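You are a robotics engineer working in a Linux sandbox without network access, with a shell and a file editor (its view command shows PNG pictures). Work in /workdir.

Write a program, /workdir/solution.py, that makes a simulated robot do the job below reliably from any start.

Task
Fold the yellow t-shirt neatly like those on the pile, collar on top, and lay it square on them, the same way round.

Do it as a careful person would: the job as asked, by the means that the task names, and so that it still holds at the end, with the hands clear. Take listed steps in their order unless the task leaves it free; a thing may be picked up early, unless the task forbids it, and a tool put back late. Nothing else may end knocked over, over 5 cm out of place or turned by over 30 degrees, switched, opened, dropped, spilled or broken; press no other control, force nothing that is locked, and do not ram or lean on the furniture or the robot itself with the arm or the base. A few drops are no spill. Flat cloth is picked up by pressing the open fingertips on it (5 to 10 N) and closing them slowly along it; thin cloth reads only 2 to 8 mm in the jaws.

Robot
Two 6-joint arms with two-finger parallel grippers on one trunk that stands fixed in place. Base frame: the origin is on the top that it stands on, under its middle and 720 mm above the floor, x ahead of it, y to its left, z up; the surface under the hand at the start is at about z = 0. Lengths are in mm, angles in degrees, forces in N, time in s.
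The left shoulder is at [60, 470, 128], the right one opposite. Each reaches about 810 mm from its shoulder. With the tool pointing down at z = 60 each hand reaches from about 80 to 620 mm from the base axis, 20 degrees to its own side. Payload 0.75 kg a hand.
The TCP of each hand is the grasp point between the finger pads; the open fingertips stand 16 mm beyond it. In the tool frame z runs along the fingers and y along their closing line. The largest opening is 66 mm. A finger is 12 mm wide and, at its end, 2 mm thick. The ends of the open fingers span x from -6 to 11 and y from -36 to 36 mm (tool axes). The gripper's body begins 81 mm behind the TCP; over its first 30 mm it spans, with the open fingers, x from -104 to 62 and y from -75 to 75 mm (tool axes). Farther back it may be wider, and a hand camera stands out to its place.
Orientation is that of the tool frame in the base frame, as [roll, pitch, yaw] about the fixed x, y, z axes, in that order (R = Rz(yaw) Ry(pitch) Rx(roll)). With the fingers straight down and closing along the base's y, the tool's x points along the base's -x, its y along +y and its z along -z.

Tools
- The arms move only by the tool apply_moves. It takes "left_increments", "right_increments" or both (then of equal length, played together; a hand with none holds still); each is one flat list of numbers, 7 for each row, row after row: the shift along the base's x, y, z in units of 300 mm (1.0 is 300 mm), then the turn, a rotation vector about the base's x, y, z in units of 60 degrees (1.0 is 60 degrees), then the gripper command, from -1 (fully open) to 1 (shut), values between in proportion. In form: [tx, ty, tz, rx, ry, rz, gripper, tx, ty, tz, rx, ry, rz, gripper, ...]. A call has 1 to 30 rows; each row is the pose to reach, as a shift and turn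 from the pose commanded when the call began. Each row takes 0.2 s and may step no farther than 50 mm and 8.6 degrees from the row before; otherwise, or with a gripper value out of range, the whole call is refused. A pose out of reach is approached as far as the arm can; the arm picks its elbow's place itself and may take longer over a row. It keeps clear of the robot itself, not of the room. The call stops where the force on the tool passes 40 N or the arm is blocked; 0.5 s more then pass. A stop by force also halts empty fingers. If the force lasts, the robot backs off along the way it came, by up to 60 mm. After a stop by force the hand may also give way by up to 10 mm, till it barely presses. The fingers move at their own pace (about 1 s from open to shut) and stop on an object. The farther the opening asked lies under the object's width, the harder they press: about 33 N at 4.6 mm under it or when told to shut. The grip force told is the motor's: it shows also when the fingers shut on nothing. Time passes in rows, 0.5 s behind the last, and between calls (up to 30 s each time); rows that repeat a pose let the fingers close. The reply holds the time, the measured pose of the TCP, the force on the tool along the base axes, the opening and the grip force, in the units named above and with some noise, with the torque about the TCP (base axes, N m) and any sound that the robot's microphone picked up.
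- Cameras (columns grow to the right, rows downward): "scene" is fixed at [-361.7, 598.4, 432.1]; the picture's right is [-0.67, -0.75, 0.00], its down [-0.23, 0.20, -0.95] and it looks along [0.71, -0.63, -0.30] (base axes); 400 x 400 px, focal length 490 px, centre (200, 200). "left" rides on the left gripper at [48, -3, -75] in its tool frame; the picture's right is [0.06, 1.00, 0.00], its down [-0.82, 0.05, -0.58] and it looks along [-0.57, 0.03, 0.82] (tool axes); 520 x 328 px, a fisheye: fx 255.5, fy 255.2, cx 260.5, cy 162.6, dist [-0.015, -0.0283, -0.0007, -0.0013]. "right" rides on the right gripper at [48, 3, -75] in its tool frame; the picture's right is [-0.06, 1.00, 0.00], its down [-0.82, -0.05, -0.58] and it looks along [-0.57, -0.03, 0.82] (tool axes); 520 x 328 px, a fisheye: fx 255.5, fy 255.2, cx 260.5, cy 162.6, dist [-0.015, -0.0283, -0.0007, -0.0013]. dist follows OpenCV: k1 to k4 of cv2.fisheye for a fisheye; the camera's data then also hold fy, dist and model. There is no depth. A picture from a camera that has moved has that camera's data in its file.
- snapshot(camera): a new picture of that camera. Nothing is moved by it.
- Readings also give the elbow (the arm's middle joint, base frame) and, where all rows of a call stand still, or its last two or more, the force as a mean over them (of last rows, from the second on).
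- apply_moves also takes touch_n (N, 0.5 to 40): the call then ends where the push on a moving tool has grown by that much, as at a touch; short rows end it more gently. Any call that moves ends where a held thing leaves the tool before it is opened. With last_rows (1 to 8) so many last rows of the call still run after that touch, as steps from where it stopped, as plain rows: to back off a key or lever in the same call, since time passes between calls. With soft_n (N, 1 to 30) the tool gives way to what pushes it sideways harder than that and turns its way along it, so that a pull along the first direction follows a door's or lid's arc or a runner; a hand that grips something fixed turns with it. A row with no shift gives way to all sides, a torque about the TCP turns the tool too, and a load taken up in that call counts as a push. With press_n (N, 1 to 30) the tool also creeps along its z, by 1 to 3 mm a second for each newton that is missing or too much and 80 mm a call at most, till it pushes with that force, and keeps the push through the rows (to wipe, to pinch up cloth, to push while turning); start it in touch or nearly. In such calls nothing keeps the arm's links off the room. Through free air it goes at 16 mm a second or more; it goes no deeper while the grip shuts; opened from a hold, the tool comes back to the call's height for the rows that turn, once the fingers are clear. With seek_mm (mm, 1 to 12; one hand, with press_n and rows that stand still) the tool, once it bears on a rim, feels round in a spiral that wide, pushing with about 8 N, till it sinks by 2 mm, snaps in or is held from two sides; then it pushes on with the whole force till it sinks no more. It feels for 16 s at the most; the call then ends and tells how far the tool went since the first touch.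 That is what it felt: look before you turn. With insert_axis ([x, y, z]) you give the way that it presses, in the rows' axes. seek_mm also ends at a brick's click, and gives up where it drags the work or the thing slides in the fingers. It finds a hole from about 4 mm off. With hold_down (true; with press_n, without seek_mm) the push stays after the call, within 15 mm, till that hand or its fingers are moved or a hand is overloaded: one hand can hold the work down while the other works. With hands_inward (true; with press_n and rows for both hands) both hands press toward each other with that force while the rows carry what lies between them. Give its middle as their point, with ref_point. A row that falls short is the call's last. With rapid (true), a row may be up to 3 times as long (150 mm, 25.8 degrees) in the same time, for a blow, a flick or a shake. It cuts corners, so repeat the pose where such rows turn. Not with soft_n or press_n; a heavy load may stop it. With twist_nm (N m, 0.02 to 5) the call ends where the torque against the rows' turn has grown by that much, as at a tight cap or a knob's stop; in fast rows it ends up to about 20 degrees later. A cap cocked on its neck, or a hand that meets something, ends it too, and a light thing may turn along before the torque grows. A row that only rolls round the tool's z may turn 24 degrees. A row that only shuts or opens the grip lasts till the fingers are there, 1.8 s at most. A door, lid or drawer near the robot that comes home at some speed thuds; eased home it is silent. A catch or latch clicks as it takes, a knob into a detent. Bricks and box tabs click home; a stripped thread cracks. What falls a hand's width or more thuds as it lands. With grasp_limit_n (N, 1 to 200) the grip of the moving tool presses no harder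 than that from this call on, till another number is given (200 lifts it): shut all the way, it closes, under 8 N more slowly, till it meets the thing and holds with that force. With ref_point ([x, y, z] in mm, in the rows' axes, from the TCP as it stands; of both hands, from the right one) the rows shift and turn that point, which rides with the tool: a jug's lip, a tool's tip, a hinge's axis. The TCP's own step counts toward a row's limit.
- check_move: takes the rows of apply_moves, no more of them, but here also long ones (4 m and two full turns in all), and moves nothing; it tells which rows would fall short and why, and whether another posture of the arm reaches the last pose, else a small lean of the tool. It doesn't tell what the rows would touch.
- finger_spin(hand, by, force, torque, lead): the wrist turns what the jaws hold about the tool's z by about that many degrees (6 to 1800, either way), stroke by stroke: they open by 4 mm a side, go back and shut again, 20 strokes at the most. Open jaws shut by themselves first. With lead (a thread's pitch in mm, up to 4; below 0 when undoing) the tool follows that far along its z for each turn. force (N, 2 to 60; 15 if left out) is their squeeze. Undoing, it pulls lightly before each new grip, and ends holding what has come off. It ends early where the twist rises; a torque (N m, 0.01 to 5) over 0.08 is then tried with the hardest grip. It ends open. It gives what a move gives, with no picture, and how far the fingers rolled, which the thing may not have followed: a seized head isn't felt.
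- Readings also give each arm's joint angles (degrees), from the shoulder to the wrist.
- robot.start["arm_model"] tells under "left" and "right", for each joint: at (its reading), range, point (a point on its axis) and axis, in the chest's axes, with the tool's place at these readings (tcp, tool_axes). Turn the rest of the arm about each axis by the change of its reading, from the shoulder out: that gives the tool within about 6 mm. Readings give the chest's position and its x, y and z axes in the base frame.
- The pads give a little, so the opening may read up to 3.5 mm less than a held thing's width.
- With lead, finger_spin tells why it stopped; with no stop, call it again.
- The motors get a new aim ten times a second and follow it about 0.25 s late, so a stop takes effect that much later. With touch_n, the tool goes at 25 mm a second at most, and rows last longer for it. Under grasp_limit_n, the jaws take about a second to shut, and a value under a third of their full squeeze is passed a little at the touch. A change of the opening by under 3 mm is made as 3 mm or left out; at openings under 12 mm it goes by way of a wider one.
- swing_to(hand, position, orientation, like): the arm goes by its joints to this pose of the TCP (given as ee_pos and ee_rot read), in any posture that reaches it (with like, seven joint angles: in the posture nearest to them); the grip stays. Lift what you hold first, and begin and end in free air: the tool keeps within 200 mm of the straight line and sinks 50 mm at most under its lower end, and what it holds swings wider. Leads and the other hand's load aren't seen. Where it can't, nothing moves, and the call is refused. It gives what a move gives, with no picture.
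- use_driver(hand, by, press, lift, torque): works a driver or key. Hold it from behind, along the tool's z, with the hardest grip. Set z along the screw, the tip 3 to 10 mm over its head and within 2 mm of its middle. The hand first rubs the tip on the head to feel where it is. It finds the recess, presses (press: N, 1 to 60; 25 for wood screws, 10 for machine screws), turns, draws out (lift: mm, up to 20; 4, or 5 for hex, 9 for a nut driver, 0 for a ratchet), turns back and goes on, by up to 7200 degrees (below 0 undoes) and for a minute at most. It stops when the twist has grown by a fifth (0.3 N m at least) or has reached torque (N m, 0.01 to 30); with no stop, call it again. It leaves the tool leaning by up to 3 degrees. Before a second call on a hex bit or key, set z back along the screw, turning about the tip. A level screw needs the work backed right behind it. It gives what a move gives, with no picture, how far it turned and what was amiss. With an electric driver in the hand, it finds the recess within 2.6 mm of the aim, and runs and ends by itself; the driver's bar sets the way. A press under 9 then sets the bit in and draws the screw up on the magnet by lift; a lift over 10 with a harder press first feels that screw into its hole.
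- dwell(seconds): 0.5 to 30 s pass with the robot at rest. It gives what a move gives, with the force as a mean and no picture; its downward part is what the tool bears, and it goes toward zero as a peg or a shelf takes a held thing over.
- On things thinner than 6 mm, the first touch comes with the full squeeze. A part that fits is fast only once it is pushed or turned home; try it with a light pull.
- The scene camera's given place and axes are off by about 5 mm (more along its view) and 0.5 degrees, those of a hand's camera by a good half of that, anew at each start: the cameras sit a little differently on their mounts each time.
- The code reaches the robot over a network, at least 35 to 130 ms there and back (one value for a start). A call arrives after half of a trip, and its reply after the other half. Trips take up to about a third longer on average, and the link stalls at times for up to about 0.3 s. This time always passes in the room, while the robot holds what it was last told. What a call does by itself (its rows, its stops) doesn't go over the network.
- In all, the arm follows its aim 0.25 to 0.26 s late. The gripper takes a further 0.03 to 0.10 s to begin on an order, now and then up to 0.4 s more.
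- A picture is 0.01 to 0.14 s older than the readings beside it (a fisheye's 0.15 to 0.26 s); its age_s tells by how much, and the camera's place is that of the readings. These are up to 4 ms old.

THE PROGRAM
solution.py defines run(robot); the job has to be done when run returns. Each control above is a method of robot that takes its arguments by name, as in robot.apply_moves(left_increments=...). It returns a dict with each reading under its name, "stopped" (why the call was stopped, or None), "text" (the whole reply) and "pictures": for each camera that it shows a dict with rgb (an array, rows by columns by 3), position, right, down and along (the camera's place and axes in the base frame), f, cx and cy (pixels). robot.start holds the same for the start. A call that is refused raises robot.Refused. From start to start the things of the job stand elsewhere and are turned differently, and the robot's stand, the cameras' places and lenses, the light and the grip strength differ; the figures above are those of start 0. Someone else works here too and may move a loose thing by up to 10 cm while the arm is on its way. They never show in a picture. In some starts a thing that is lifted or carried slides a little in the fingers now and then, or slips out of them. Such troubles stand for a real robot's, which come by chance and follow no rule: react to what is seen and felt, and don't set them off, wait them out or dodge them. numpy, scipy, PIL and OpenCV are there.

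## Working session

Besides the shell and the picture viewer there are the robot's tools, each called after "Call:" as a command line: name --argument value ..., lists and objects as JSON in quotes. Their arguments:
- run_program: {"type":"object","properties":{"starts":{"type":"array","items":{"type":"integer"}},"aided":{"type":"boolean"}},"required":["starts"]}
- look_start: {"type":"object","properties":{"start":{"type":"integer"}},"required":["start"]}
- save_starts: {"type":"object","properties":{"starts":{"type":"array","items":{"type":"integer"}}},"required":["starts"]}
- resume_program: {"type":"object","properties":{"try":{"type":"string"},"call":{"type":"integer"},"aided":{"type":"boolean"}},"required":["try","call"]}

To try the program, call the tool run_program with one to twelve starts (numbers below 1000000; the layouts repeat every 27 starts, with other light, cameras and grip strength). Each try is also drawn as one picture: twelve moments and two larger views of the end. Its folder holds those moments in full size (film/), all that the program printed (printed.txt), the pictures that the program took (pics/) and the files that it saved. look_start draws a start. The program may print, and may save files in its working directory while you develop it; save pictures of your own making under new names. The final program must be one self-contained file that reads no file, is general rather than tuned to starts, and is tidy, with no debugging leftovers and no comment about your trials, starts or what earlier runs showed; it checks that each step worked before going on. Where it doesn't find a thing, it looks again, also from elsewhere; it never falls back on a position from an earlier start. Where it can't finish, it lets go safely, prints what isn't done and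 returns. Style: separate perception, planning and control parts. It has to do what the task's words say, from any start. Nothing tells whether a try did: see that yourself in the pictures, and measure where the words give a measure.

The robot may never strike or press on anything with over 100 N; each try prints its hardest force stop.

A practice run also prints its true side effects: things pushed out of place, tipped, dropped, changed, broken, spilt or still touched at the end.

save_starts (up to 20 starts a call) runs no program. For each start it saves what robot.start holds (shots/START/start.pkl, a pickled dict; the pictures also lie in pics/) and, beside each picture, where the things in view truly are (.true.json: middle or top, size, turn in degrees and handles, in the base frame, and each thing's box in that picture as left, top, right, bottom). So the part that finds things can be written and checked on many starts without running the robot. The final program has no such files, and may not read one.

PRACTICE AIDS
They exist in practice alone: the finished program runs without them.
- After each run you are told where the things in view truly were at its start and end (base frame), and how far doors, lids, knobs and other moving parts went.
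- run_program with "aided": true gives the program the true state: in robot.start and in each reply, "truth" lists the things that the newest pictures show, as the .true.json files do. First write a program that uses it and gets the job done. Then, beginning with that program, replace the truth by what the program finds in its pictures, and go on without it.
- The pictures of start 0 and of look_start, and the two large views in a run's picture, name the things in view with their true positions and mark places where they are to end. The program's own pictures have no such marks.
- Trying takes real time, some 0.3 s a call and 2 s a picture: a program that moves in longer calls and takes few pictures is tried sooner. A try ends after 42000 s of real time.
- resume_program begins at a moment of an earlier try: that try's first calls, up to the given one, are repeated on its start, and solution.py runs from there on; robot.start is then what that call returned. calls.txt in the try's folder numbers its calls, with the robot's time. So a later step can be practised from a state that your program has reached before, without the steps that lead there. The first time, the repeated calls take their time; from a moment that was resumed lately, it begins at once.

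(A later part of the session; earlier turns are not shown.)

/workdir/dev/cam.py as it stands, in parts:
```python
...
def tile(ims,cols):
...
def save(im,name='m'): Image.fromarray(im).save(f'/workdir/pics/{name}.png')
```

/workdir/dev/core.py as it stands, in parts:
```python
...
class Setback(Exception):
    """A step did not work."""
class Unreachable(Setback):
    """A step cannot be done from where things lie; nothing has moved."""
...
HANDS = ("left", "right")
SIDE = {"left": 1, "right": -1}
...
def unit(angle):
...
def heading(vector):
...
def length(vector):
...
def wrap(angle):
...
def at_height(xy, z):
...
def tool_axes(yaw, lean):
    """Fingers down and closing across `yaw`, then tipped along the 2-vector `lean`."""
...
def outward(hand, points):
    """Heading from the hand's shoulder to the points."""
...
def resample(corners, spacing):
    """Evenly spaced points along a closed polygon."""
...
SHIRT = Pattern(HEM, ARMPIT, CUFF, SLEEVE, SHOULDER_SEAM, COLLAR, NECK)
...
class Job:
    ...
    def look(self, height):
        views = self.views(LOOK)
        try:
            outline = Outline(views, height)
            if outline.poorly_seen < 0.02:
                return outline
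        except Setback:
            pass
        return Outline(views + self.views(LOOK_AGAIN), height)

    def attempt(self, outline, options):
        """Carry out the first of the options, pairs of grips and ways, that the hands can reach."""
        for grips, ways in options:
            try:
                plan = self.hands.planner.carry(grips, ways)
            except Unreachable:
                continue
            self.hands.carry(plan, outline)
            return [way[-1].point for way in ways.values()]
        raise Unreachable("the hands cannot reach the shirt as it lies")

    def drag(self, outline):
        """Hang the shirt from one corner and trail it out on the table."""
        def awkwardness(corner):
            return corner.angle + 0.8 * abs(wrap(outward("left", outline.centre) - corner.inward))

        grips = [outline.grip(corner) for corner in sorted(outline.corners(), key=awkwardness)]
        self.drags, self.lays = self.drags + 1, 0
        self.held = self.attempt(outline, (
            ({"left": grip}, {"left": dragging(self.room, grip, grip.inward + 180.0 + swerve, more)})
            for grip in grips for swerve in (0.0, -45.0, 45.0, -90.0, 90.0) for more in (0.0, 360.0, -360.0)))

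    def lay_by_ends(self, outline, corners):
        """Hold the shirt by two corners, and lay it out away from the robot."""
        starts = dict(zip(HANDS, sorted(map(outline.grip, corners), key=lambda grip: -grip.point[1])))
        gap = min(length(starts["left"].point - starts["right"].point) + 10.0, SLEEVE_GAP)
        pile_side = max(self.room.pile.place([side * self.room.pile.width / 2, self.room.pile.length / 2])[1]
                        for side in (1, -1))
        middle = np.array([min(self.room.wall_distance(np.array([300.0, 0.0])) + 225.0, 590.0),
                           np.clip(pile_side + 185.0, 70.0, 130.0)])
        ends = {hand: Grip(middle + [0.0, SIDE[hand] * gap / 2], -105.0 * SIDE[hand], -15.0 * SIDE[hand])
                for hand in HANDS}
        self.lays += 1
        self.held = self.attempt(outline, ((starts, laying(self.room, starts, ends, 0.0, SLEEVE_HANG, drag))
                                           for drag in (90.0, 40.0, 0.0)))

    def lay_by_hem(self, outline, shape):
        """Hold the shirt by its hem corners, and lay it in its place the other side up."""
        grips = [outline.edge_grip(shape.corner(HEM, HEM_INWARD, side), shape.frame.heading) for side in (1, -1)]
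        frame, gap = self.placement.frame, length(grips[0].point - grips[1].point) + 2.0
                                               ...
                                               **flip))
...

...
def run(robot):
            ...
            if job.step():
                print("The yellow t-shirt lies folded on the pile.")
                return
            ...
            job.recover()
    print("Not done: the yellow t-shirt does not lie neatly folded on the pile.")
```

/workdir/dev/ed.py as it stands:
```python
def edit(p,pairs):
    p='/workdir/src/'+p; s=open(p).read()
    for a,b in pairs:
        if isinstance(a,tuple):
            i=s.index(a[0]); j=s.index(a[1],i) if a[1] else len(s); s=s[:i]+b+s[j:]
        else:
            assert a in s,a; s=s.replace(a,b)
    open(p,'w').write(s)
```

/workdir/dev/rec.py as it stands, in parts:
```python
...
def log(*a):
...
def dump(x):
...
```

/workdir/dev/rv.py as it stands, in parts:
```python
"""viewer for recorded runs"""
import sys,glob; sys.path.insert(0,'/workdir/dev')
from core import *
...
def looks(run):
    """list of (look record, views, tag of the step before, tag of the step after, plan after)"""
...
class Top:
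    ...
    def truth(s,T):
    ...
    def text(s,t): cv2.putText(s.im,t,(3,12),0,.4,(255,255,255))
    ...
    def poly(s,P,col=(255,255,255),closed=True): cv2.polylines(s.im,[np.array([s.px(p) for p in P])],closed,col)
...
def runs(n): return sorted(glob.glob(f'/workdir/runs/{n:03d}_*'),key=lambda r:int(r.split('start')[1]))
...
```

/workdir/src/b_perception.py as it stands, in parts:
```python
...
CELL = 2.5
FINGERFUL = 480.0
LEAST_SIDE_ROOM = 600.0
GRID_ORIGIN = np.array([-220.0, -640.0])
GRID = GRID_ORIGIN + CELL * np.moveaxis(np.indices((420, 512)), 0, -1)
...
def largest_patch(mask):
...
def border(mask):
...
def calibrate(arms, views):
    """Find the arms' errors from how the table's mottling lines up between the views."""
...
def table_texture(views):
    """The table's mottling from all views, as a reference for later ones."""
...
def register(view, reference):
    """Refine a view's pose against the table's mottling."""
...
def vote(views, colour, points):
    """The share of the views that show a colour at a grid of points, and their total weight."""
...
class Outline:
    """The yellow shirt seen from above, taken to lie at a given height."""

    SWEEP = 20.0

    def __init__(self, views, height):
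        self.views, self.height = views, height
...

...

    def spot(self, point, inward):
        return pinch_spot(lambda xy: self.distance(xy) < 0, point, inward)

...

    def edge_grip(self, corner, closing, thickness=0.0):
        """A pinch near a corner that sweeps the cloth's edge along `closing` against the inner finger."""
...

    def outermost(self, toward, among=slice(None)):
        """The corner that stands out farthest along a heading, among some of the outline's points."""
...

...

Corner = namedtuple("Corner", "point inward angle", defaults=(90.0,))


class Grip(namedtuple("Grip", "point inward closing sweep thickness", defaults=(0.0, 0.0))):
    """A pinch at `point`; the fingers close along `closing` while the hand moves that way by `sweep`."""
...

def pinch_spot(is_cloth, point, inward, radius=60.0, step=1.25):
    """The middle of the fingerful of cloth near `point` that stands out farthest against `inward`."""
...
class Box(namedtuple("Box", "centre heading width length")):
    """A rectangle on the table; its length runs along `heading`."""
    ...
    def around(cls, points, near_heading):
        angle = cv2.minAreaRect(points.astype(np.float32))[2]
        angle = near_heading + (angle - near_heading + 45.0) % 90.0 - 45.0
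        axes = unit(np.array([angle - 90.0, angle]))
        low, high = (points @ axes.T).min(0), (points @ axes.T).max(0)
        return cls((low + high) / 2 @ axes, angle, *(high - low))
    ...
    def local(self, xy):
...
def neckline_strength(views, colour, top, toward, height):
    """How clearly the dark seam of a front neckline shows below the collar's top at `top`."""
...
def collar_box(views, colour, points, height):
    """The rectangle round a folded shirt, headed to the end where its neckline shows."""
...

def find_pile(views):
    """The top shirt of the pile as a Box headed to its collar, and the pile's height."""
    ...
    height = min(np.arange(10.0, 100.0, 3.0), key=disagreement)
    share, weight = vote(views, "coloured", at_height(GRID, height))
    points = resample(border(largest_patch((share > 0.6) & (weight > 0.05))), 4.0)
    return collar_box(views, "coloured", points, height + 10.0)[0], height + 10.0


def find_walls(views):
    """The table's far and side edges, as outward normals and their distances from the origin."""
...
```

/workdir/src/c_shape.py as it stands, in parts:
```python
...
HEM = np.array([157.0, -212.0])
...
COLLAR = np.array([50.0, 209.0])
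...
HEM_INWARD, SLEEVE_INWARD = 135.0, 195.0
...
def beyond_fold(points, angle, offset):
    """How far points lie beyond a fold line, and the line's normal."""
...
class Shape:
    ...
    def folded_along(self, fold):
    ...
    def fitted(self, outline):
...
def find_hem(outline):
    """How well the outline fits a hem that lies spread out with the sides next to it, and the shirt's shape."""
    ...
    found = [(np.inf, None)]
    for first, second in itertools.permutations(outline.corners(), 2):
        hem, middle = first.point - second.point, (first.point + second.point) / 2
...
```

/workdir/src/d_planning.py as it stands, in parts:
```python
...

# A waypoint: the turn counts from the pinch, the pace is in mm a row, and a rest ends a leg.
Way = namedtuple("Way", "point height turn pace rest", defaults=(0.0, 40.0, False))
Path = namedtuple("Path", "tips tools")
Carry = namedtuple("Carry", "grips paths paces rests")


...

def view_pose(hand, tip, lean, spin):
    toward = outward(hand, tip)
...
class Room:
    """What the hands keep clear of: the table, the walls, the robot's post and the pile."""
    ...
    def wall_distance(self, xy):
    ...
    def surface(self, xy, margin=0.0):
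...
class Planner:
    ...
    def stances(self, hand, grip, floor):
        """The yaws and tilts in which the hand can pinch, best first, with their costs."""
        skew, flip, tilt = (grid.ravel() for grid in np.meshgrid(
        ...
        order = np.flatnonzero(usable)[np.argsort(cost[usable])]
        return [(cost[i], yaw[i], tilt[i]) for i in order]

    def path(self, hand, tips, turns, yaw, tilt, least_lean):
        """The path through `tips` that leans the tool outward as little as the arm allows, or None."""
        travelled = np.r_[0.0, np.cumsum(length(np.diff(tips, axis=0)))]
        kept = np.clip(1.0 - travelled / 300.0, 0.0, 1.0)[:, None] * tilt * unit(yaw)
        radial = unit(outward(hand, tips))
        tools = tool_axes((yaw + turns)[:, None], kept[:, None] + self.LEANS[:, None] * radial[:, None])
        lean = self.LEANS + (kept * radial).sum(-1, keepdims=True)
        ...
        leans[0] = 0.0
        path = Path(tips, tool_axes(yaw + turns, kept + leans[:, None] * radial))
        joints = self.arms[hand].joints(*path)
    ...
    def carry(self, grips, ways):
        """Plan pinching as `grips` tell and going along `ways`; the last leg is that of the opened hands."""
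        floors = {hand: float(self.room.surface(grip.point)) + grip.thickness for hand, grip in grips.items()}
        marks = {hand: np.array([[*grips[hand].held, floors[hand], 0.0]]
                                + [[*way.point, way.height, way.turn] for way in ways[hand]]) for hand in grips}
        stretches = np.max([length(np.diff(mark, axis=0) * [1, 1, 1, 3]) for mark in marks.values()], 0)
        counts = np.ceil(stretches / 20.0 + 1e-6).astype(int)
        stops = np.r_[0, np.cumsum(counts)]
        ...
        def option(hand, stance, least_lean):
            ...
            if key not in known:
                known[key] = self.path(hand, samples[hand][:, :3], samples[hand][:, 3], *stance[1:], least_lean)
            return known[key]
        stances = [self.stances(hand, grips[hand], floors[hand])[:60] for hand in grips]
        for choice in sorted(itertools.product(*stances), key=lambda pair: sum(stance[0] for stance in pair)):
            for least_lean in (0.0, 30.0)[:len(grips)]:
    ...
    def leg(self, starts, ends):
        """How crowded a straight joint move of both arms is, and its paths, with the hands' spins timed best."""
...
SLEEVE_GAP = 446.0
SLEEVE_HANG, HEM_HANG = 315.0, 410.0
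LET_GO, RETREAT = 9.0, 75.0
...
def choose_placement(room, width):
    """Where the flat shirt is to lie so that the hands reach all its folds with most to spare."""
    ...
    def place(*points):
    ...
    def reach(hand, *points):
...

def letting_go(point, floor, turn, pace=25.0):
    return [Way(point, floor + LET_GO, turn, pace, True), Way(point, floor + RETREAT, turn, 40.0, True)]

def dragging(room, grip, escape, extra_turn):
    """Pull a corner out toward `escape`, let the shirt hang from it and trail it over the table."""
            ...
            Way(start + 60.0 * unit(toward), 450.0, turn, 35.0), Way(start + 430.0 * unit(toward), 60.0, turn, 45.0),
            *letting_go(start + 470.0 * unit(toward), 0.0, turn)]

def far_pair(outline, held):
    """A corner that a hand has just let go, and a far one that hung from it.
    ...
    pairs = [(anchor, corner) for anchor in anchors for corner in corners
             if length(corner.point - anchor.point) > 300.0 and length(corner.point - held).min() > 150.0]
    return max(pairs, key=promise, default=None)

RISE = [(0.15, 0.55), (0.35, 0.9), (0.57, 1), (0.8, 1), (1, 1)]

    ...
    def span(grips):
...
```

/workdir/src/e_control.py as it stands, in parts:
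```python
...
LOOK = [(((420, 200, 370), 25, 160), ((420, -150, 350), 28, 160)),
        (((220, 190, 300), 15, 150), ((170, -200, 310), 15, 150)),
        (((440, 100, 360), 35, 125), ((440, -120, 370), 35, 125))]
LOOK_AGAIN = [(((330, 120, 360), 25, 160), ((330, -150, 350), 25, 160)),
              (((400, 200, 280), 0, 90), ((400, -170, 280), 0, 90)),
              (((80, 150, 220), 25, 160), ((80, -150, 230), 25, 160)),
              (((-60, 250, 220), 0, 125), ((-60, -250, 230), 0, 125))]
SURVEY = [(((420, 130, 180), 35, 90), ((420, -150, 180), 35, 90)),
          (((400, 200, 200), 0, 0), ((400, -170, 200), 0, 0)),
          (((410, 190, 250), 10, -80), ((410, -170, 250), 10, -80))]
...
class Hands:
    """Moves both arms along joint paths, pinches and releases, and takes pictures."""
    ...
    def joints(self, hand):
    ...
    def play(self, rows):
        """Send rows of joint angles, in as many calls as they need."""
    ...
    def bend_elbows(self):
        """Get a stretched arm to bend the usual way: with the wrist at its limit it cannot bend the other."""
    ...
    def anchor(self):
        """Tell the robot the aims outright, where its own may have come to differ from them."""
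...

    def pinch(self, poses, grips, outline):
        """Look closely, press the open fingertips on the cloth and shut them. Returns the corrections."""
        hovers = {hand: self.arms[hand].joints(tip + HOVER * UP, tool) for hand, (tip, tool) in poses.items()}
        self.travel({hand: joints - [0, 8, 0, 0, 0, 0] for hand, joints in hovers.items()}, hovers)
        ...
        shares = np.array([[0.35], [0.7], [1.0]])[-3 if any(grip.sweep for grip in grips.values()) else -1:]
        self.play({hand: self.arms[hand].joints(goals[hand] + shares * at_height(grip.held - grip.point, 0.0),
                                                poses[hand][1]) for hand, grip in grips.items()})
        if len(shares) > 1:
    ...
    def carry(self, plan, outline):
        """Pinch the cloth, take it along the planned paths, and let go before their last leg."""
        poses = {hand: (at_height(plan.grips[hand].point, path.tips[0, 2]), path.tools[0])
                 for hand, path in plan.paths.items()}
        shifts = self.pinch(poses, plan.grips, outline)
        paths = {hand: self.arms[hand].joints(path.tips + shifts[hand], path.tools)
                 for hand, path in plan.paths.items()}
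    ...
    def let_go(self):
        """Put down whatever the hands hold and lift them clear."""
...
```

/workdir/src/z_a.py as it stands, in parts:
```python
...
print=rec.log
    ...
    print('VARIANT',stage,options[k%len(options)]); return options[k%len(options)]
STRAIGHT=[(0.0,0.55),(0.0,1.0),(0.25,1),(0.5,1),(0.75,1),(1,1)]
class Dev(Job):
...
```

View /workdir/pics/a.png

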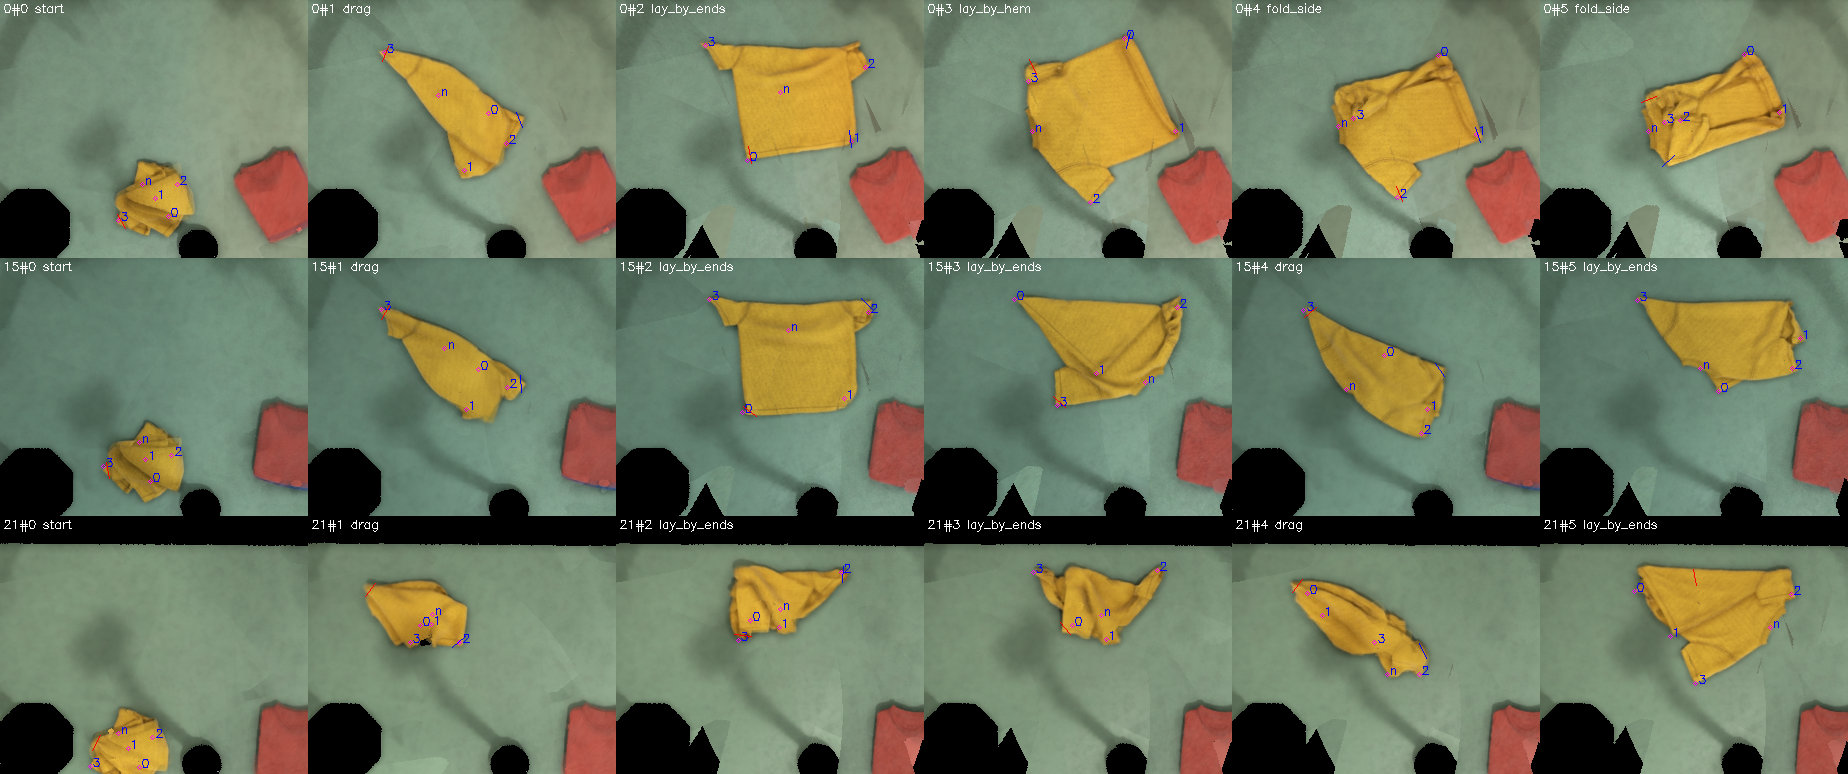

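```bash
cd /workdir && cp -r src src_019 && cd dev && cat > /tmp/e1.py <<'EOF'
import sys; sys.path.insert(0,'/workdir/dev')
from ed import edit
edit('b_perception.py',[
('''    SWEEP = 20.0

    def __init__(self, views, height):''','''    def __init__(self, views, height):'''),
(('    def edge_grip(self','    def outermost'),'''    def edge_grip(self, corner, closing, over, thickness=0.0):
        """A pinch near a corner that sweeps the cloth's edge along `closing` against the inner finger."""
        return Grip(self.spot(corner.point, corner.inward), corner.inward, closing, SWEEP, over, thickness)

'''),
('FINGERFUL = 480.0\n','FINGERFUL, SWEEP = 480.0, 20.0\n'),
(('class Grip(namedtuple','def pinch_spot'),'''# A pinch at `point`: the fingers close along `closing` while the hand moves that way by `sweep`.
# `over` is the heading along which the cloth is then turned over, if it is.
Grip = namedtuple("Grip", "point inward closing sweep over thickness", defaults=(0.0, 0.0, 0.0))


'''),
('''Corner = namedtuple("Corner", "point inward angle", defaults=(90.0,))


''','''Corner = namedtuple("Corner", "point inward angle", defaults=(90.0,))

'''),
('''        axes = unit(np.array([angle - 90.0, angle]))
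        low, high''','''        return cls.along(points, angle)

    @classmethod
    def along(cls, points, angle):
        axes = unit(np.array([angle - 90.0, angle]))
        low, high'''),
('''        angle = near_heading + (angle - near_heading + 45.0) % 90.0 - 45.0
        return cls.along(points, angle)
''','''        return cls.along(points, near_heading + (angle - near_heading + 45.0) % 90.0 - 45.0)
'''),
('''    def spot(self, point, inward):''','''    def long_box(self, near_heading):
        """The rectangle round the outline that runs along its long axis."""
        axis = heading(np.linalg.eigh(np.cov(GRID[self.mask].T))[1][:, 1])
        return Box.along(self.points, near_heading + wrap(2 * (axis - near_heading)) / 2)

    def spot(self, point, inward):'''),
('''    share, weight = vote(views, "coloured", at_height(GRID, height))
    points = resample(border(largest_patch((share > 0.6) & (weight > 0.05))), 4.0)
    return collar_box(views, "coloured", points, height + 10.0)[0], height + 10.0
''','''    return collar_box(views, "coloured", pile_border(views, height + 10.0), height + 10.0)[0], height + 10.0
'''),
('''def find_pile(views):''','''def pile_border(views, top):
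    share, weight = vote(views, "coloured", at_height(GRID, top - 10.0))
    patch = largest_patch((share > 0.6) & (weight > 0.05))
    if patch.sum() * CELL ** 2 < 15000:
        raise Setback("the pile is not in view")
    return resample(border(patch), 4.0)


def find_pile(views):'''),
])
edit('c_shape.py',[
('''    for first, second in itertools.permutations(outline.corners(), 2):''','''    for first, second in itertools.permutations(outline.corners(), 2):'''),
])
edit('d_planning.py',[
(('# A waypoint: the turn','Path = '),'''# A waypoint: the turn counts from the pinch, the pace is in mm a row, and a rest ends a leg.
# `flipped` tells how far the pinched cloth is turned over; `lean` tips the tool.
Way = namedtuple("Way", "point height turn pace rest flipped lean", defaults=(0.0, 40.0, False, 0.0, (0.0, 0.0)))
Stance = namedtuple("Stance", "cost closing yaw tilt")
'''),
('''        """The yaws and tilts in which the hand can pinch, best first, with their costs."""''','''        """The stances in which the hand can pinch, best first."""'''),
('''        return [(cost[i], yaw[i], tilt[i]) for i in order]

    def path(self, hand, tips, turns, yaw, tilt, least_lean):
        """The path through `tips` that leans the tool outward as little as the arm allows, or None."""
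        travelled = np.r_[0.0, np.cumsum(length(np.diff(tips, axis=0)))]
        kept = np.clip(1.0 - travelled / 300.0, 0.0, 1.0)[:, None] * tilt * unit(yaw)
        radial = unit(outward(hand, tips))
        tools = tool_axes((yaw + turns)[:, None], kept''','''        return [Stance(cost[i], grip.closing + skew[i], yaw[i], tilt[i]) for i in order]

    def path(self, hand, grip, stance, samples, least_lean):
        """The path through the samples that leans the tool outward as little as the arm allows, or None."""
        tips = samples[:, :3].copy()
        tips[0, :2] = grip.point + grip.sweep * unit(stance.closing)
        yaws = stance.yaw + samples[:, 3] + samples[:, 4] * wrap(2 * (grip.over - stance.closing))
        travelled = np.r_[0.0, np.cumsum(length(np.diff(tips, axis=0)))]
        kept = np.clip(1.0 - travelled / 300.0, 0.0, 1.0)[:, None] * stance.tilt * unit(stance.yaw) + samples[:, 5:]
        radial = unit(outward(hand, tips))
        tools = tool_axes(yaws[:, None], kept'''),
('tool_axes(yaw + turns, kept + leans','tool_axes(yaws, kept + leans'),
(('        marks = {hand: np.array(','        counts = '),'''        marks = {hand: np.array([[*swept(grip), floors[hand], 0.0, 0.0, 0.0, 0.0]]
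                                + [[*way.point, way.height, way.turn, way.flipped, *way.lean] for way in ways[hand]])
                 for hand, grip in grips.items()}
        stretches = np.max([length(np.diff(mark, axis=0) * [1, 1, 1, 3, 200, 3, 3]) for mark in marks.values()], 0)
'''),
('self.path(hand, samples[hand][:, :3], samples[hand][:, 3], *stance[1:], least_lean)','self.path(hand, grips[hand], stance, samples[hand], least_lean)'),
('sum(stance[0] for stance in pair)','sum(stance.cost for stance in pair)'),
('''def view_pose(hand''','''def swept(grip):
    return grip.point + grip.sweep * unit(grip.closing)


def view_pose(hand'''),
(('def letting_go(','def dragging'),'''def letting_go(last, floor, comb=(0.0, 0.0)):
    """Come to rest over the end of a way, open, move on by `comb` to flatten the pinched cloth, and rise."""
    last = last._replace(height=floor + LET_GO, pace=22.0, rest=False)
    combed = last._replace(point=last.point + comb)
    return [last._replace(rest=True), combed, combed._replace(height=floor + RETREAT, pace=40.0, rest=True)]


'''),
('*letting_go(start + 470.0 * unit(toward), 0.0, turn)]','*letting_go(Way(start + 470.0 * unit(toward), 0.0, turn), 0.0)]'),
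('''             if length(corner.point - anchor.point) > 300.0 and''','''             if length(corner.point - anchor.point) > (380.0 if len(held) == 1 else 300.0) and'''),
(('RISE = [',None),'''def span(points):
    """The middle, heading and length of the line from the right hand's point to the left's."""
    across = points["left"] - points["right"]
    return points["right"] + across / 2, 90.0 + wrap(heading(across) - 90.0), length(across)


def laying(room, grips, ends, toward, hang, drag, closings=None, flipped=0.0, comb=0.0, lean=0.0, thickness=0.0):
    """Lift the cloth with both hands until it hangs free, and lay it down along `toward` to end at `ends`.

    The hands end up closing along `closings` if they are given; the left one may lean along `toward` at the end.
    """
    floor = float(max(room.surface(end, 30.0) for end in ends.values()))
    forth = unit(toward)
    first = span({hand: swept(grip) for hand, grip in grips.items()})
    last = span({hand: end - (hang + drag - 20.0) * forth for hand, end in ends.items()})
    ways = {}
    for hand, grip in grips.items():
        end, turn = ends[hand], last[1] - first[1]
        if closings:
            turn += wrap(2 * (closings[hand] - grip.closing - turn)) / 2
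        way = [Way(swept(grip), float(room.surface(grip.point)) + 40.0, pace=30.0, flipped=0.2 * flipped)]
        for share, lift in [(0.15, 0.55), (0.35, 0.9), (0.57, 1.0), (0.8, 1.0), (1.0, 1.0)]:
            middle, across, gap = (a + share * (b - a) for a, b in zip(first, last))
            way.append(Way(middle + SIDE[hand] * gap / 2 * unit(across), lift * (floor + hang + 25.0), share * turn,
                           45.0, share == 1.0, 0.5 * flipped))
        low = Way(end - (drag + 25.0) * forth, floor + thickness + 40.0, turn, flipped=flipped,
                  lean=lean * forth * (hand == "left"))
        ways[hand] = [*way, Way(way[-1].point + 40.0 * forth, floor + hang - 25.0, turn, 30.0, flipped=0.5 * flipped),
                      low, *letting_go(low._replace(point=end), floor + thickness, comb * forth)]
    return ways


def folding(grip, frame, fold, thickness, comb, flipped=1.0):
    """A low arc that rolls the cloth over until its folded edge lies on the fold line."""
    beyond, normal = beyond_fold(frame.local(grip.point), *fold)
    forth = frame.place(-normal) - frame.centre
    start, end = swept(grip), grip.point + (2 * beyond + 10.0 - 0.9 * comb) * forth
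    top = min(30.0 + thickness + 0.28 * length(end - start), 90.0)
    arc = [(0.06, 0.55, 0.2), (0.25, 0.9, 0.45), (0.5, 1.0, 0.7), (0.75, 0.85, 0.9), (0.93, 0.6, 1.0)]
    return [*(Way(start + share * (end - start), rise * top, pace=32.0, flipped=flipped * over)
              for share, rise, over in arc),
            *letting_go(Way(end, 0.0, flipped=flipped), thickness, comb * forth)]
'''),
])
edit('e_control.py',[
('''    def pinch(self, poses, grips, outline):
        """Look closely, press the open fingertips on the cloth and shut them. Returns the corrections."""
''','''    def pinch(self, plan, outline):
        """Look closely, press the open fingertips on the cloth and shut them. Returns the corrections."""
        grips = plan.grips
        poses = {hand: (at_height(grips[hand].point, path.tips[0, 2]), path.tools[0])
                 for hand, path in plan.paths.items()}
'''),
('''        self.play({hand: self.arms[hand].joints(goals[hand] + shares * at_height(grip.held - grip.point, 0.0),
                                                poses[hand][1]) for hand, grip in grips.items()})''',
'''        self.play({hand: self.arms[hand].joints(goals[hand] + shares * (plan.paths[hand].tips[0] - tip), tool)
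                   for hand, (tip, tool) in poses.items()})'''),
(('        poses = {hand: (at_height(plan.grips[hand].point','        paths = {hand: self.arms[hand].joints(path.tips + shifts'),'''        shifts = self.pinch(plan, outline)
'''),
])
EOF
python3 /tmp/e1.py && cat > /workdir/src/f_job.py <<'EOF'

# ---------------------------------------------------------------------------
# The job
# ---------------------------------------------------------------------------

STEP_LIMIT = 60
HEM_FITS, SHIRT_FITS = 7.0, 9.0
FRONT_SEAM = 0.03
TAPER = 2.0


class Job:
    """Looks at the shirt, checks the last step, and has the hands do the next."""

    HEM_FLIP = (135.0, 0.0)
    SIDE_FOLD = (135.0, 0.0)
    HALF = "collar"
    DRAG = 60.0

    def __init__(self, robot):
        self.room = Room()
        self.hands = Hands(robot, self.room)
        self.stage = self.survey
        self.reference = self.placement = self.shape = self.box = None
        self.held = []
        self.lays = self.tries = 0

    def enter(self, stage):
        self.stage, self.tries = stage, 0

    def require(self, condition, trouble):
        """Begin anew with spreading the shirt unless the condition holds."""
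        if not condition:
            self.enter(self.spread)
            raise Setback(trouble)

    # Looking

    def survey(self):
        self.hands.bend_elbows()
        views = self.hands.views(LOOK + LOOK_AGAIN + SURVEY)
        calibrate(self.hands.arms, views)
        self.reference = table_texture(views)
        self.room.walls = find_walls(views)
        self.room.pile, self.room.pile_top = find_pile(views)
        self.placement = choose_placement(self.room, self.room.pile.width)
        self.enter(self.spread)

    def views(self, stations):
        views = self.hands.views(stations)
        for view in views:
            register(view, self.reference)
        return views

    def look(self, height):
        views = self.views(LOOK)
        try:
            outline = Outline(views, height)
            if outline.poorly_seen < 0.02:
                return outline
        except Setback:
            pass
        return Outline(views + self.views(LOOK_AGAIN), height)

    # Moving the cloth

    def attempt(self, outline, options):
        """Carry out the first of the options, pairs of grips and ways, that the hands can reach."""
        for grips, ways in options:
            try:
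                plan = self.hands.planner.carry(grips, ways)
            except Unreachable:
                continue
            self.hands.carry(plan, outline)
            return [way[-1].point for way in ways.values()]
        raise Unreachable("the hands cannot reach the shirt as it lies")

    def drag(self, outline, corners):
        """Hang the shirt from one corner and trail it out on the table."""
        self.lays = 0
        self.held = self.attempt(outline, (
            ({"left": grip}, {"left": dragging(self.room, grip, grip.inward + 180.0 + swerve, more)})
            for grip in map(outline.grip, corners)
            for swerve in (0.0, -45.0, 45.0, -90.0, 90.0) for more in (0.0, 360.0, -360.0)))

    def lay_by_ends(self, outline, corners):
        """Hold the shirt by two corners, and lay it out away from the robot."""
        grips = dict(zip(HANDS, sorted(map(outline.grip, corners), key=lambda grip: -grip.point[1])))
        gap = min(length(grips["left"].point - grips["right"].point) + 10.0, SLEEVE_GAP)
        pile_side = max(self.room.pile.place([side * self.room.pile.width / 2, self.room.pile.length / 2])[1]
                        for side in (1, -1))
        middle = np.array([min(self.room.wall_distance(np.array([300.0, 0.0])) + 225.0, 590.0),
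                           np.clip(pile_side + 185.0, 70.0, 130.0)])
        ends = {hand: middle + [0.0, SIDE[hand] * gap / 2] for hand in HANDS}
        closings = {hand: -15.0 * SIDE[hand] for hand in HANDS}
        self.lays += 1
        self.held = self.attempt(outline, ((grips, laying(self.room, grips, ends, 0.0, SLEEVE_HANG, drag, closings))
                                           for drag in (90.0, 40.0, 0.0)))

    def lay_by_hem(self, outline, shape):
        """Hold the shirt by its hem corners, and lay it in its place the other side up."""
        closing, comb = self.HEM_FLIP
        axis, frame = shape.frame.heading, self.placement.frame
        grips = [outline.edge_grip(shape.corner(HEM, HEM_INWARD, side), axis + side * (closing - 90.0), axis)
                 for side in (1, -1)]
        grips = dict(zip(HANDS, sorted(grips, key=lambda grip: -grip.point[1])))
        gap = length(swept(grips["left"]) - swept(grips["right"])) + 2.0
        ends = {hand: frame.place([SIDE[hand] * gap / 2, HEM[1] + 25.0]) for hand in HANDS}
        self.attempt(outline, ((grips, laying(self.room, grips, ends, frame.heading + 180.0, HEM_HANG - 10.0, drag,
                                              flipped=1.0, comb=comb)) for drag in (70.0, 45.0, 20.0, -10.0)))

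    def fold_side(self, outline, fold, sleeve, hem):
        """Roll a side over the fold line: the left hand takes the sleeve, the right one the hem."""
        closing, comb = self.SIDE_FOLD
        frame, side = self.shape.frame, round(unit(fold[0])[0])
        along, over = frame.local(outline.points)[:, 1], frame.heading + 90.0 * side
        sleeves = [outline.edge_grip(outline.outermost(over + 180.0, along > 60.0), over, over)]
        hems = [outline.edge_grip(outline.outermost(over + 135.0 * side, along < 0.0),
                                  frame.heading + side * (closing - 90.0), over)]
        hems += [outline.edge_grip(outline.outermost(over + 180.0, np.abs(along - HEM[1] - up) < 6.0), over, over)
                 for up in (35.0, 55.0, 75.0)]
        options = [{hand: grip for hand, grip in zip(HANDS, pair) if grip}
                   for pair in itertools.product(sleeves if sleeve else [None], hems if hem else [None])]
        self.attempt(outline, ((grips, {hand: folding(grip, frame, fold, 7.0, comb) for hand, grip in grips.items()})
                               for grips in options))

    def fold_half(self, outline, strip):
        """Fold the strip in half."""
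        if self.HALF == "collar":
            fold, over = (90.0, strip.length / 2 - self.room.pile.length - 13.0), strip.heading + 180.0
            options = [{hand: outline.edge_grip(outline.outermost(strip.heading - 45.0 * SIDE[hand]), over, over, 1.0)
                        for hand in HANDS}]
        else:
            fold, over = (-90.0, self.room.pile.length - strip.length / 2), strip.heading
            corners = {hand: outline.outermost(strip.heading - 135.0 * SIDE[hand]) for hand in HANDS}
            options = [{hand: outline.edge_grip(corner, over + skew * SIDE[hand], over, 1.0)
                        for hand, corner in corners.items()} for skew in (65.0,)]
        self.attempt(outline, ((grips, {hand: folding(grip, strip, fold, 14.0, 0.0) for hand, grip in grips.items()})
                               for grips in options))
        self.box = strip._replace(heading=over)

    def lay_on_pile(self, outline, packet):
        """Hang the folded shirt from its folded edge, and lay it on the pile from the collar's end on."""
        pile, hand_side = self.room.pile, np.sign(packet.local(packet.centre + [0.0, 1.0])[0])
        grips = {hand: outline.edge_grip(
            Corner(packet.place([hand_side * SIDE[hand] * (packet.width / 2 - 32.0), -packet.length / 2]),
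                   packet.heading), packet.heading, packet.heading, 4.0) for hand in HANDS}
        ends = {hand: pile.place([-hand_side * packet.local(grip.point)[0], 8.0 - pile.length / 2])
                for hand, grip in grips.items()}
        self.attempt(outline, ((grips, laying(self.room, grips, ends, pile.heading + 180.0, pile.length - 15.0,
                                              self.DRAG, lean=lean, thickness=8.0)) for lean in (0.0, 20.0, 35.0, 45.0)))

    # The stages

    def spread(self):
        """Take the next step toward a shirt that lies flat and face down in its place."""
        outline = self.look(3.0)
        held, self.held = self.held, []
        self.shape = self.placement.fitted(outline)
        frame = self.shape.frame
        if self.shape.misfit(outline) < SHIRT_FITS and abs(wrap(frame.heading - self.placement.frame.heading)) < 25.0:
            if neckline_strength(outline.views, "yellow", frame.place([0.0, COLLAR[1]]), frame.heading, 3.0) > FRONT_SEAM:
                return self.drag(outline, [outline.outermost(frame.heading + 75.0)])
            self.enter(self.fold_sides)
            return self.fold_sides(outline)
        misfit, shape = find_hem(outline)
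        pair = far_pair(outline, held) if self.lays < 3 else None
        try:
            if misfit < HEM_FITS:
                return self.lay_by_hem(outline, shape)
            if pair:
                return self.lay_by_ends(outline, pair)
        except Unreachable:
            pass

        def awkwardness(corner):
            return (corner.angle + 0.8 * abs(wrap(outward("left", outline.centre) - corner.inward))
                    + 200.0 * any(length(corner.point - point) < 100.0 for point in held))

        self.drag(outline, sorted(outline.corners(), key=awkwardness))

    def fold_sides(self, outline=None):
        """Fold in the far side and then the near one, until nothing stands out."""
        outline = outline or self.look(6.0)
        self.shape = self.shape.fitted(outline)
        points = self.shape.frame.local(outline.points)
        width = self.room.pile.width - 8.0
        offsets = [width / 2, width / 2]
        if self.shape.folds:
            offsets[1] = np.clip(width - self.shape.folds[0][1], width / 2 - 12.0, width / 2 + 12.0)
        for index, fold in enumerate(zip((-TAPER, 180.0 + TAPER), offsets)):
            beyond = beyond_fold(points, *fold)[0][:, 0]
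            sleeve, hem = beyond[points[:, 1] > 0.0].max() > 25.0, beyond[points[:, 1] < -100.0].max() > 25.0
            if sleeve or hem:
                self.tries += 1
                self.require(self.tries <= 4, "the sides do not stay folded")
                self.fold_side(outline, fold, sleeve, hem)
                if index == len(self.shape.folds):
                    self.shape = self.shape.folded_along(fold)
                return
        self.enter(self.halve)
        self.halve(outline)

    def halve(self, outline=None):
        outline = outline or self.look(8.0)
        strip = outline.long_box(self.shape.frame.heading)
        self.require(strip.length > 380.0, "the folded sides have come undone")
        self.fold_half(outline, strip)
        self.enter(self.stack)

    def stack(self):
        outline = self.look(14.0)
        packet = Box.around(outline.points, self.box.heading)
        self.require(packet.length < 260.0, "the shirt is not folded in half")
        self.lay_on_pile(outline, packet)
        self.enter(self.inspect)

    def inspect(self):
        self.look(self.room.pile_top + 14.0)
        self.stage = None

    def recover(self):
        for _ in range(3):
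            try:
                return self.hands.let_go()
            except (Setback, self.hands.robot.Refused) as trouble:
                print("Setback:", trouble)


def run(robot):
    job = Job(robot)
    for _ in range(STEP_LIMIT):
        try:
            job.stage()
        except (Setback, robot.Refused) as trouble:
            print("Setback:", trouble)
            job.recover()
        if job.stage is None:
            print("The yellow t-shirt lies folded on the pile.")
            return
    print("Not done: the yellow t-shirt does not lie neatly folded on the pile.")
EOF
python3 build.py && python3 - <<'EOF'
import sys; sys.path.insert(0,'/workdir/dev')
from rv import *
import pickle
class O(Outline): pass
out={}
for r in runs(19):
    s=int(r.split('start')[1])
    for i,k in enumerate(looks(r)):
        if k['before'] in('lay_by_ends','lay_by_hem','drag') :
            o=Outline(views(k),3.); 
            room=Room(); room.walls=k['walls']; room.pile=Box(*k['pile'])
            f=choose_placement(room,180).fitted(o)
            m,_=find_hem(o); print(s,i,k['before'],'hem %.1f'%m,'flat %.1f'%f.misfit(o),'head %.0f'%f.frame.heading,[int(c.angle) for c in o.corners()],end=' | ' if k['before']!='lay_by_hem' else '\n')
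            o.views=None; out[s,i]=(k['before'],o)
pickle.dump(out,open('/tmp/outl19.pkl','wb'))
EOF
```

```text
0 1 drag hem 32.9 flat 80.6 head 125 [53, 95, 107] | 0 2 lay_by_ends hem 3.9 flat 30.6 head 89 [52, 94, 96, 105, 118, 131] | 0 3 lay_by_hem hem 3.6 flat 16.8 head 115 [94, 97, 99, 105, 111]
1 1 drag hem inf flat 75.0 head 86 [64, 109, 122] | 1 2 lay_by_ends hem 11.0 flat 35.0 head 76 [37, 58, 111, 111, 126, 133] | 1 3 lay_by_ends hem 2.9 flat 28.0 head 89 [57, 64, 100, 104, 124] | 1 4 lay_by_hem hem 2.8 flat 6.7 head 117 [74, 93, 101, 101, 118, 119, 133, 136]
2 1 drag hem 32.3 flat 77.9 head 91 [54, 105, 108, 124] | 2 2 lay_by_ends hem 2.8 flat 32.7 head 91 [44, 86, 96, 103, 127] | 2 3 lay_by_hem hem 1.5 flat 6.7 head 122 [79, 89, 104, 105, 119]
3 1 drag hem 31.1 flat 74.1 head 89 [60, 97, 122, 123, 138] | 3 2 lay_by_ends hem 3.9 flat 30.4 head 88 [50, 97, 102, 104, 107, 132] | 3 3 lay_by_hem hem 3.0 flat 2.6 head 121 [92, 102, 104, 113, 125, 135, 139]
4 1 drag hem inf flat 76.8 head 86 [66, 99, 114, 132] | 4 2 lay_by_ends hem 3.8 flat 31.1 head 90 [58, 86, 100, 103, 114, 129] | 4 3 lay_by_hem hem 3.5 flat 2.7 head 117 [93, 100, 105, 106, 118, 121, 135, 139]
5 1 drag hem inf flat 66.5 head 30 [56, 95, 104, 122, 137] | 5 2 lay_by_ends hem 4.1 flat 28.1 head 85 [49, 65, 98, 120, 126, 127, 136] | 5 3 lay_by_hem hem 6.0 flat 8.2 head 107 [99, 116, 117, 123, 129, 132, 137]
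6 1 drag hem 25.7 flat 74.8 head 114 [58, 100, 107, 117, 132] | 6 2 lay_by_ends hem 3.0 flat 26.9 head 88 [53, 60, 85, 93, 116, 127] | 6 3 lay_by_hem hem 3.6 flat 3.5 head 114 [94, 95, 105, 106, 122, 123, 134]
10 1 drag hem inf flat 76.1 head 80 [64, 100, 119, 125] | 10 2 lay_by_ends hem 4.6 flat 29.5 head 89 [53, 93, 96, 104, 105, 135] | 10 3 lay_by_hem hem 3.5 flat 13.6 head 110 [100, 100, 103, 108, 116]
15 1 drag hem inf flat 81.1 head 122 [53, 102, 111, 117, 119] | 15 2 lay_by_ends hem 10.1 flat 28.6 head 90 [54, 97, 99, 125, 127] | 15 3 lay_by_ends hem 12.9 flat 37.4 head 85 [58, 73, 93, 120, 136, 137] | 15 4 drag hem inf flat 85.4 head 132 [57, 108, 108] | 15 5 lay_by_ends hem 15.1 flat 48.3 head 106 [51, 96, 97, 102, 105, 134] | 15 6 lay_by_ends hem 14.9 flat 48.4 head 106 [48, 96, 98, 100, 101, 133] | 15 7 lay_by_ends hem 15.2 flat 48.2 head 106 [48, 97, 98, 102, 102, 136] | 15 8 lay_by_ends hem 15.4 flat 48.2 head 106 [51, 93, 98, 100, 102, 136] | 17 1 drag hem 27.0 flat 77.3 head 100 [71, 76, 95, 113] | 17 2 lay_by_ends hem 3.2 flat 34.2 head 91 [49, 56, 104, 126, 128] | 17 3 lay_by_hem hem 2.9 flat 11.8 head 113 [90, 101, 109, 110, 115, 134]
21 1 drag hem inf flat 104.4 head 225 [93, 100, 118, 129] | 21 2 lay_by_ends hem inf flat 89.2 head 64 [63, 100, 101, 102] | 21 3 lay_by_ends hem 21.0 flat 76.5 head 110 [54, 61, 86, 105, 131] | 21 4 drag hem inf flat 81.6 head 102 [80, 93, 103, 123, 129] | 21 5 lay_by_ends hem 12.2 flat 41.8 head 83 [88, 96, 99, 118, 126, 130] | 22 1 drag hem inf flat 78.7 head 96 [57, 87, 104, 113] | 22 2 lay_by_ends hem 2.3 flat 31.9 head 90 [50, 87, 93, 100, 129] | 22 3 lay_by_hem hem 3.9 flat 13.0 head 111 [95, 99, 100, 103, 119, 138]
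```

```bash
cd /workdir/dev && python3 - <<'EOF'
from rv import *
ims=[]
for r in runs(19):
    s=int(r.split('start')[1]); K=looks(r)
    I=[i for i,k in enumerate(K) if k['before']=='lay_by_hem']
    if not I: continue
    k=K[I[0]]; o=Outline(views(k),3.)
    room=Room(); room.walls=k['walls']; room.pile=Box(*k['pile'])
    p=choose_placement(room,180); f=p.fitted(o)
    t=Top(views(k),3,x=(50,680),y=(-230,390),res=1.65); t.truth(k['truth']); t.poly(p.place(SHIRT.points),(80,80,255)); t.poly(f.place(SHIRT.points)); t.text(f'{s} {f.misfit(o):.1f}'); ims.append(t.im)
save(tile(ims,5),'a')
EOF
```

```text
(no output)
```

View /workdir/pics/a.png

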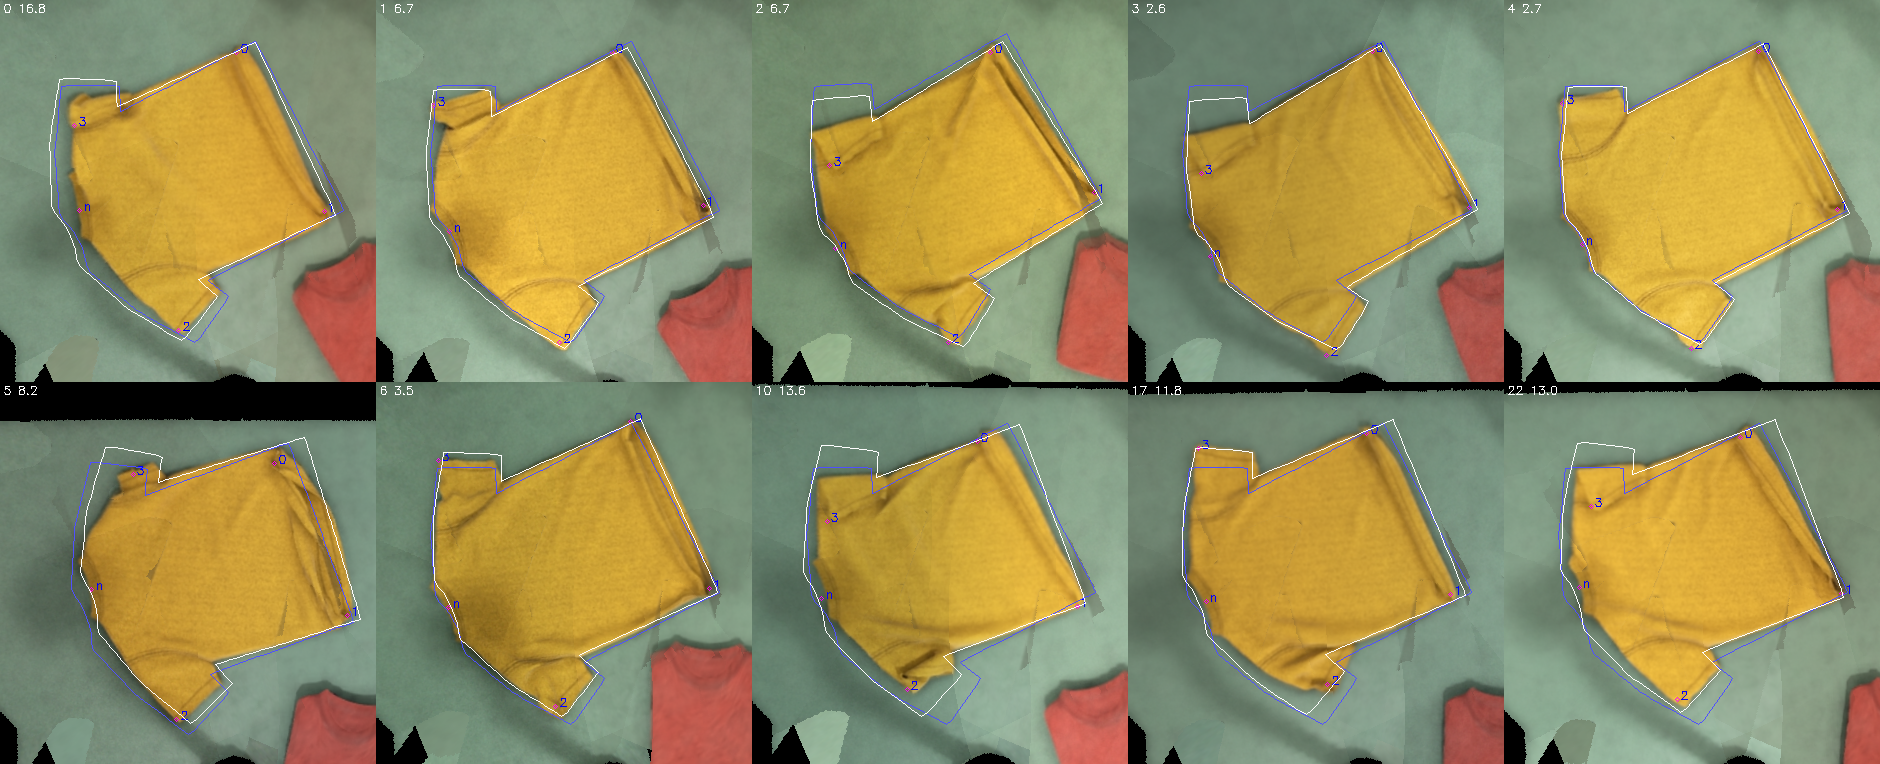

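```bash
cd /workdir/dev && python3 - <<'EOF'
from rv import *
import re
ims=[]
for r in runs(19):
    s=int(r.split('start')[1]); K=looks(r)
    P=[e for k in K for e in k['plans'] if e['tag']=='lay_by_hem']
    if not P: continue
    e=P[0]; L=open(r+'/log.txt').read(); v=re.findall('VARIANT (?:sweep|flip) (.*)',L)
    d=''
    for h,(tips,tools) in e['paths'].items():
        a=tips[e['rests'][1]]; b=tips[e['rests'][-2]]; ln=np.degrees(np.arccos(-tools[:,2,2]))
        d+=f" {h} top {a.round()} run {length(a[:2]-b[:2]):.0f} lean {ln[e['rests'][1]]:.0f}"
    print(s,v[0],re.sub(r'\[.*\]','STRAIGHT',v[1]),d)
    if s in (0,17):
        k=[k for k in K if k['before']=='lay_by_hem'][0]
        for v in views(k)[:3]: ims.append(v.picture['rgb'])
save(tile(ims,3),'a')
EOF
```

```text
0 0.0 {'side': 70.0, 'clear': 45.0}  left top [467. 372. 445.] run 406 lean 30 right top [212. 239. 445.] run 406 lean 90
1 20.0 {'rise': STRAIGHT, 'clear': 45.0}  left top [383. 384. 445.] run 450 lean 20 right top [126. 250. 445.] run 450 lean 90
2 20.0 {}  left top [376. 375. 425.] run 450 lean 15 right top [129. 233. 425.] run 450 lean 80
3 0.0 {'rise': STRAIGHT, 'clear': 45.0}  left top [384. 385. 445.] run 450 lean 20 right top [125. 250. 445.] run 450 lean 90
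4 20.0 {}  left top [381. 383. 425.] run 450 lean 15 right top [128. 251. 425.] run 450 lean 90
5 20.0 {'rise': STRAIGHT, 'clear': 45.0}  left top [402. 355. 445.] run 450 lean 20 right top [138. 259. 445.] run 450 lean 95
6 0.0 {}  left top [384. 385. 425.] run 450 lean 15 right top [125. 250. 425.] run 450 lean 85
10 20.0 {'rise': STRAIGHT, 'clear': 45.0, 'side': 70.0}  left top [469. 373. 445.] run 406 lean 30 right top [210. 238. 445.] run 406 lean 90
17 20.0 {'rise': STRAIGHT, 'clear': 45.0, 'side': 70.0}  left top [463. 369. 445.] run 406 lean 30 right top [217. 241. 445.] run 406 lean 95
22 20.0 {'side': 70.0, 'clear': 45.0}  left top [467. 372. 445.] run 406 lean 30 right top [212. 239. 445.] run 406 lean 90<stdin>:11: RuntimeWarning: invalid value encountered in arccos
```

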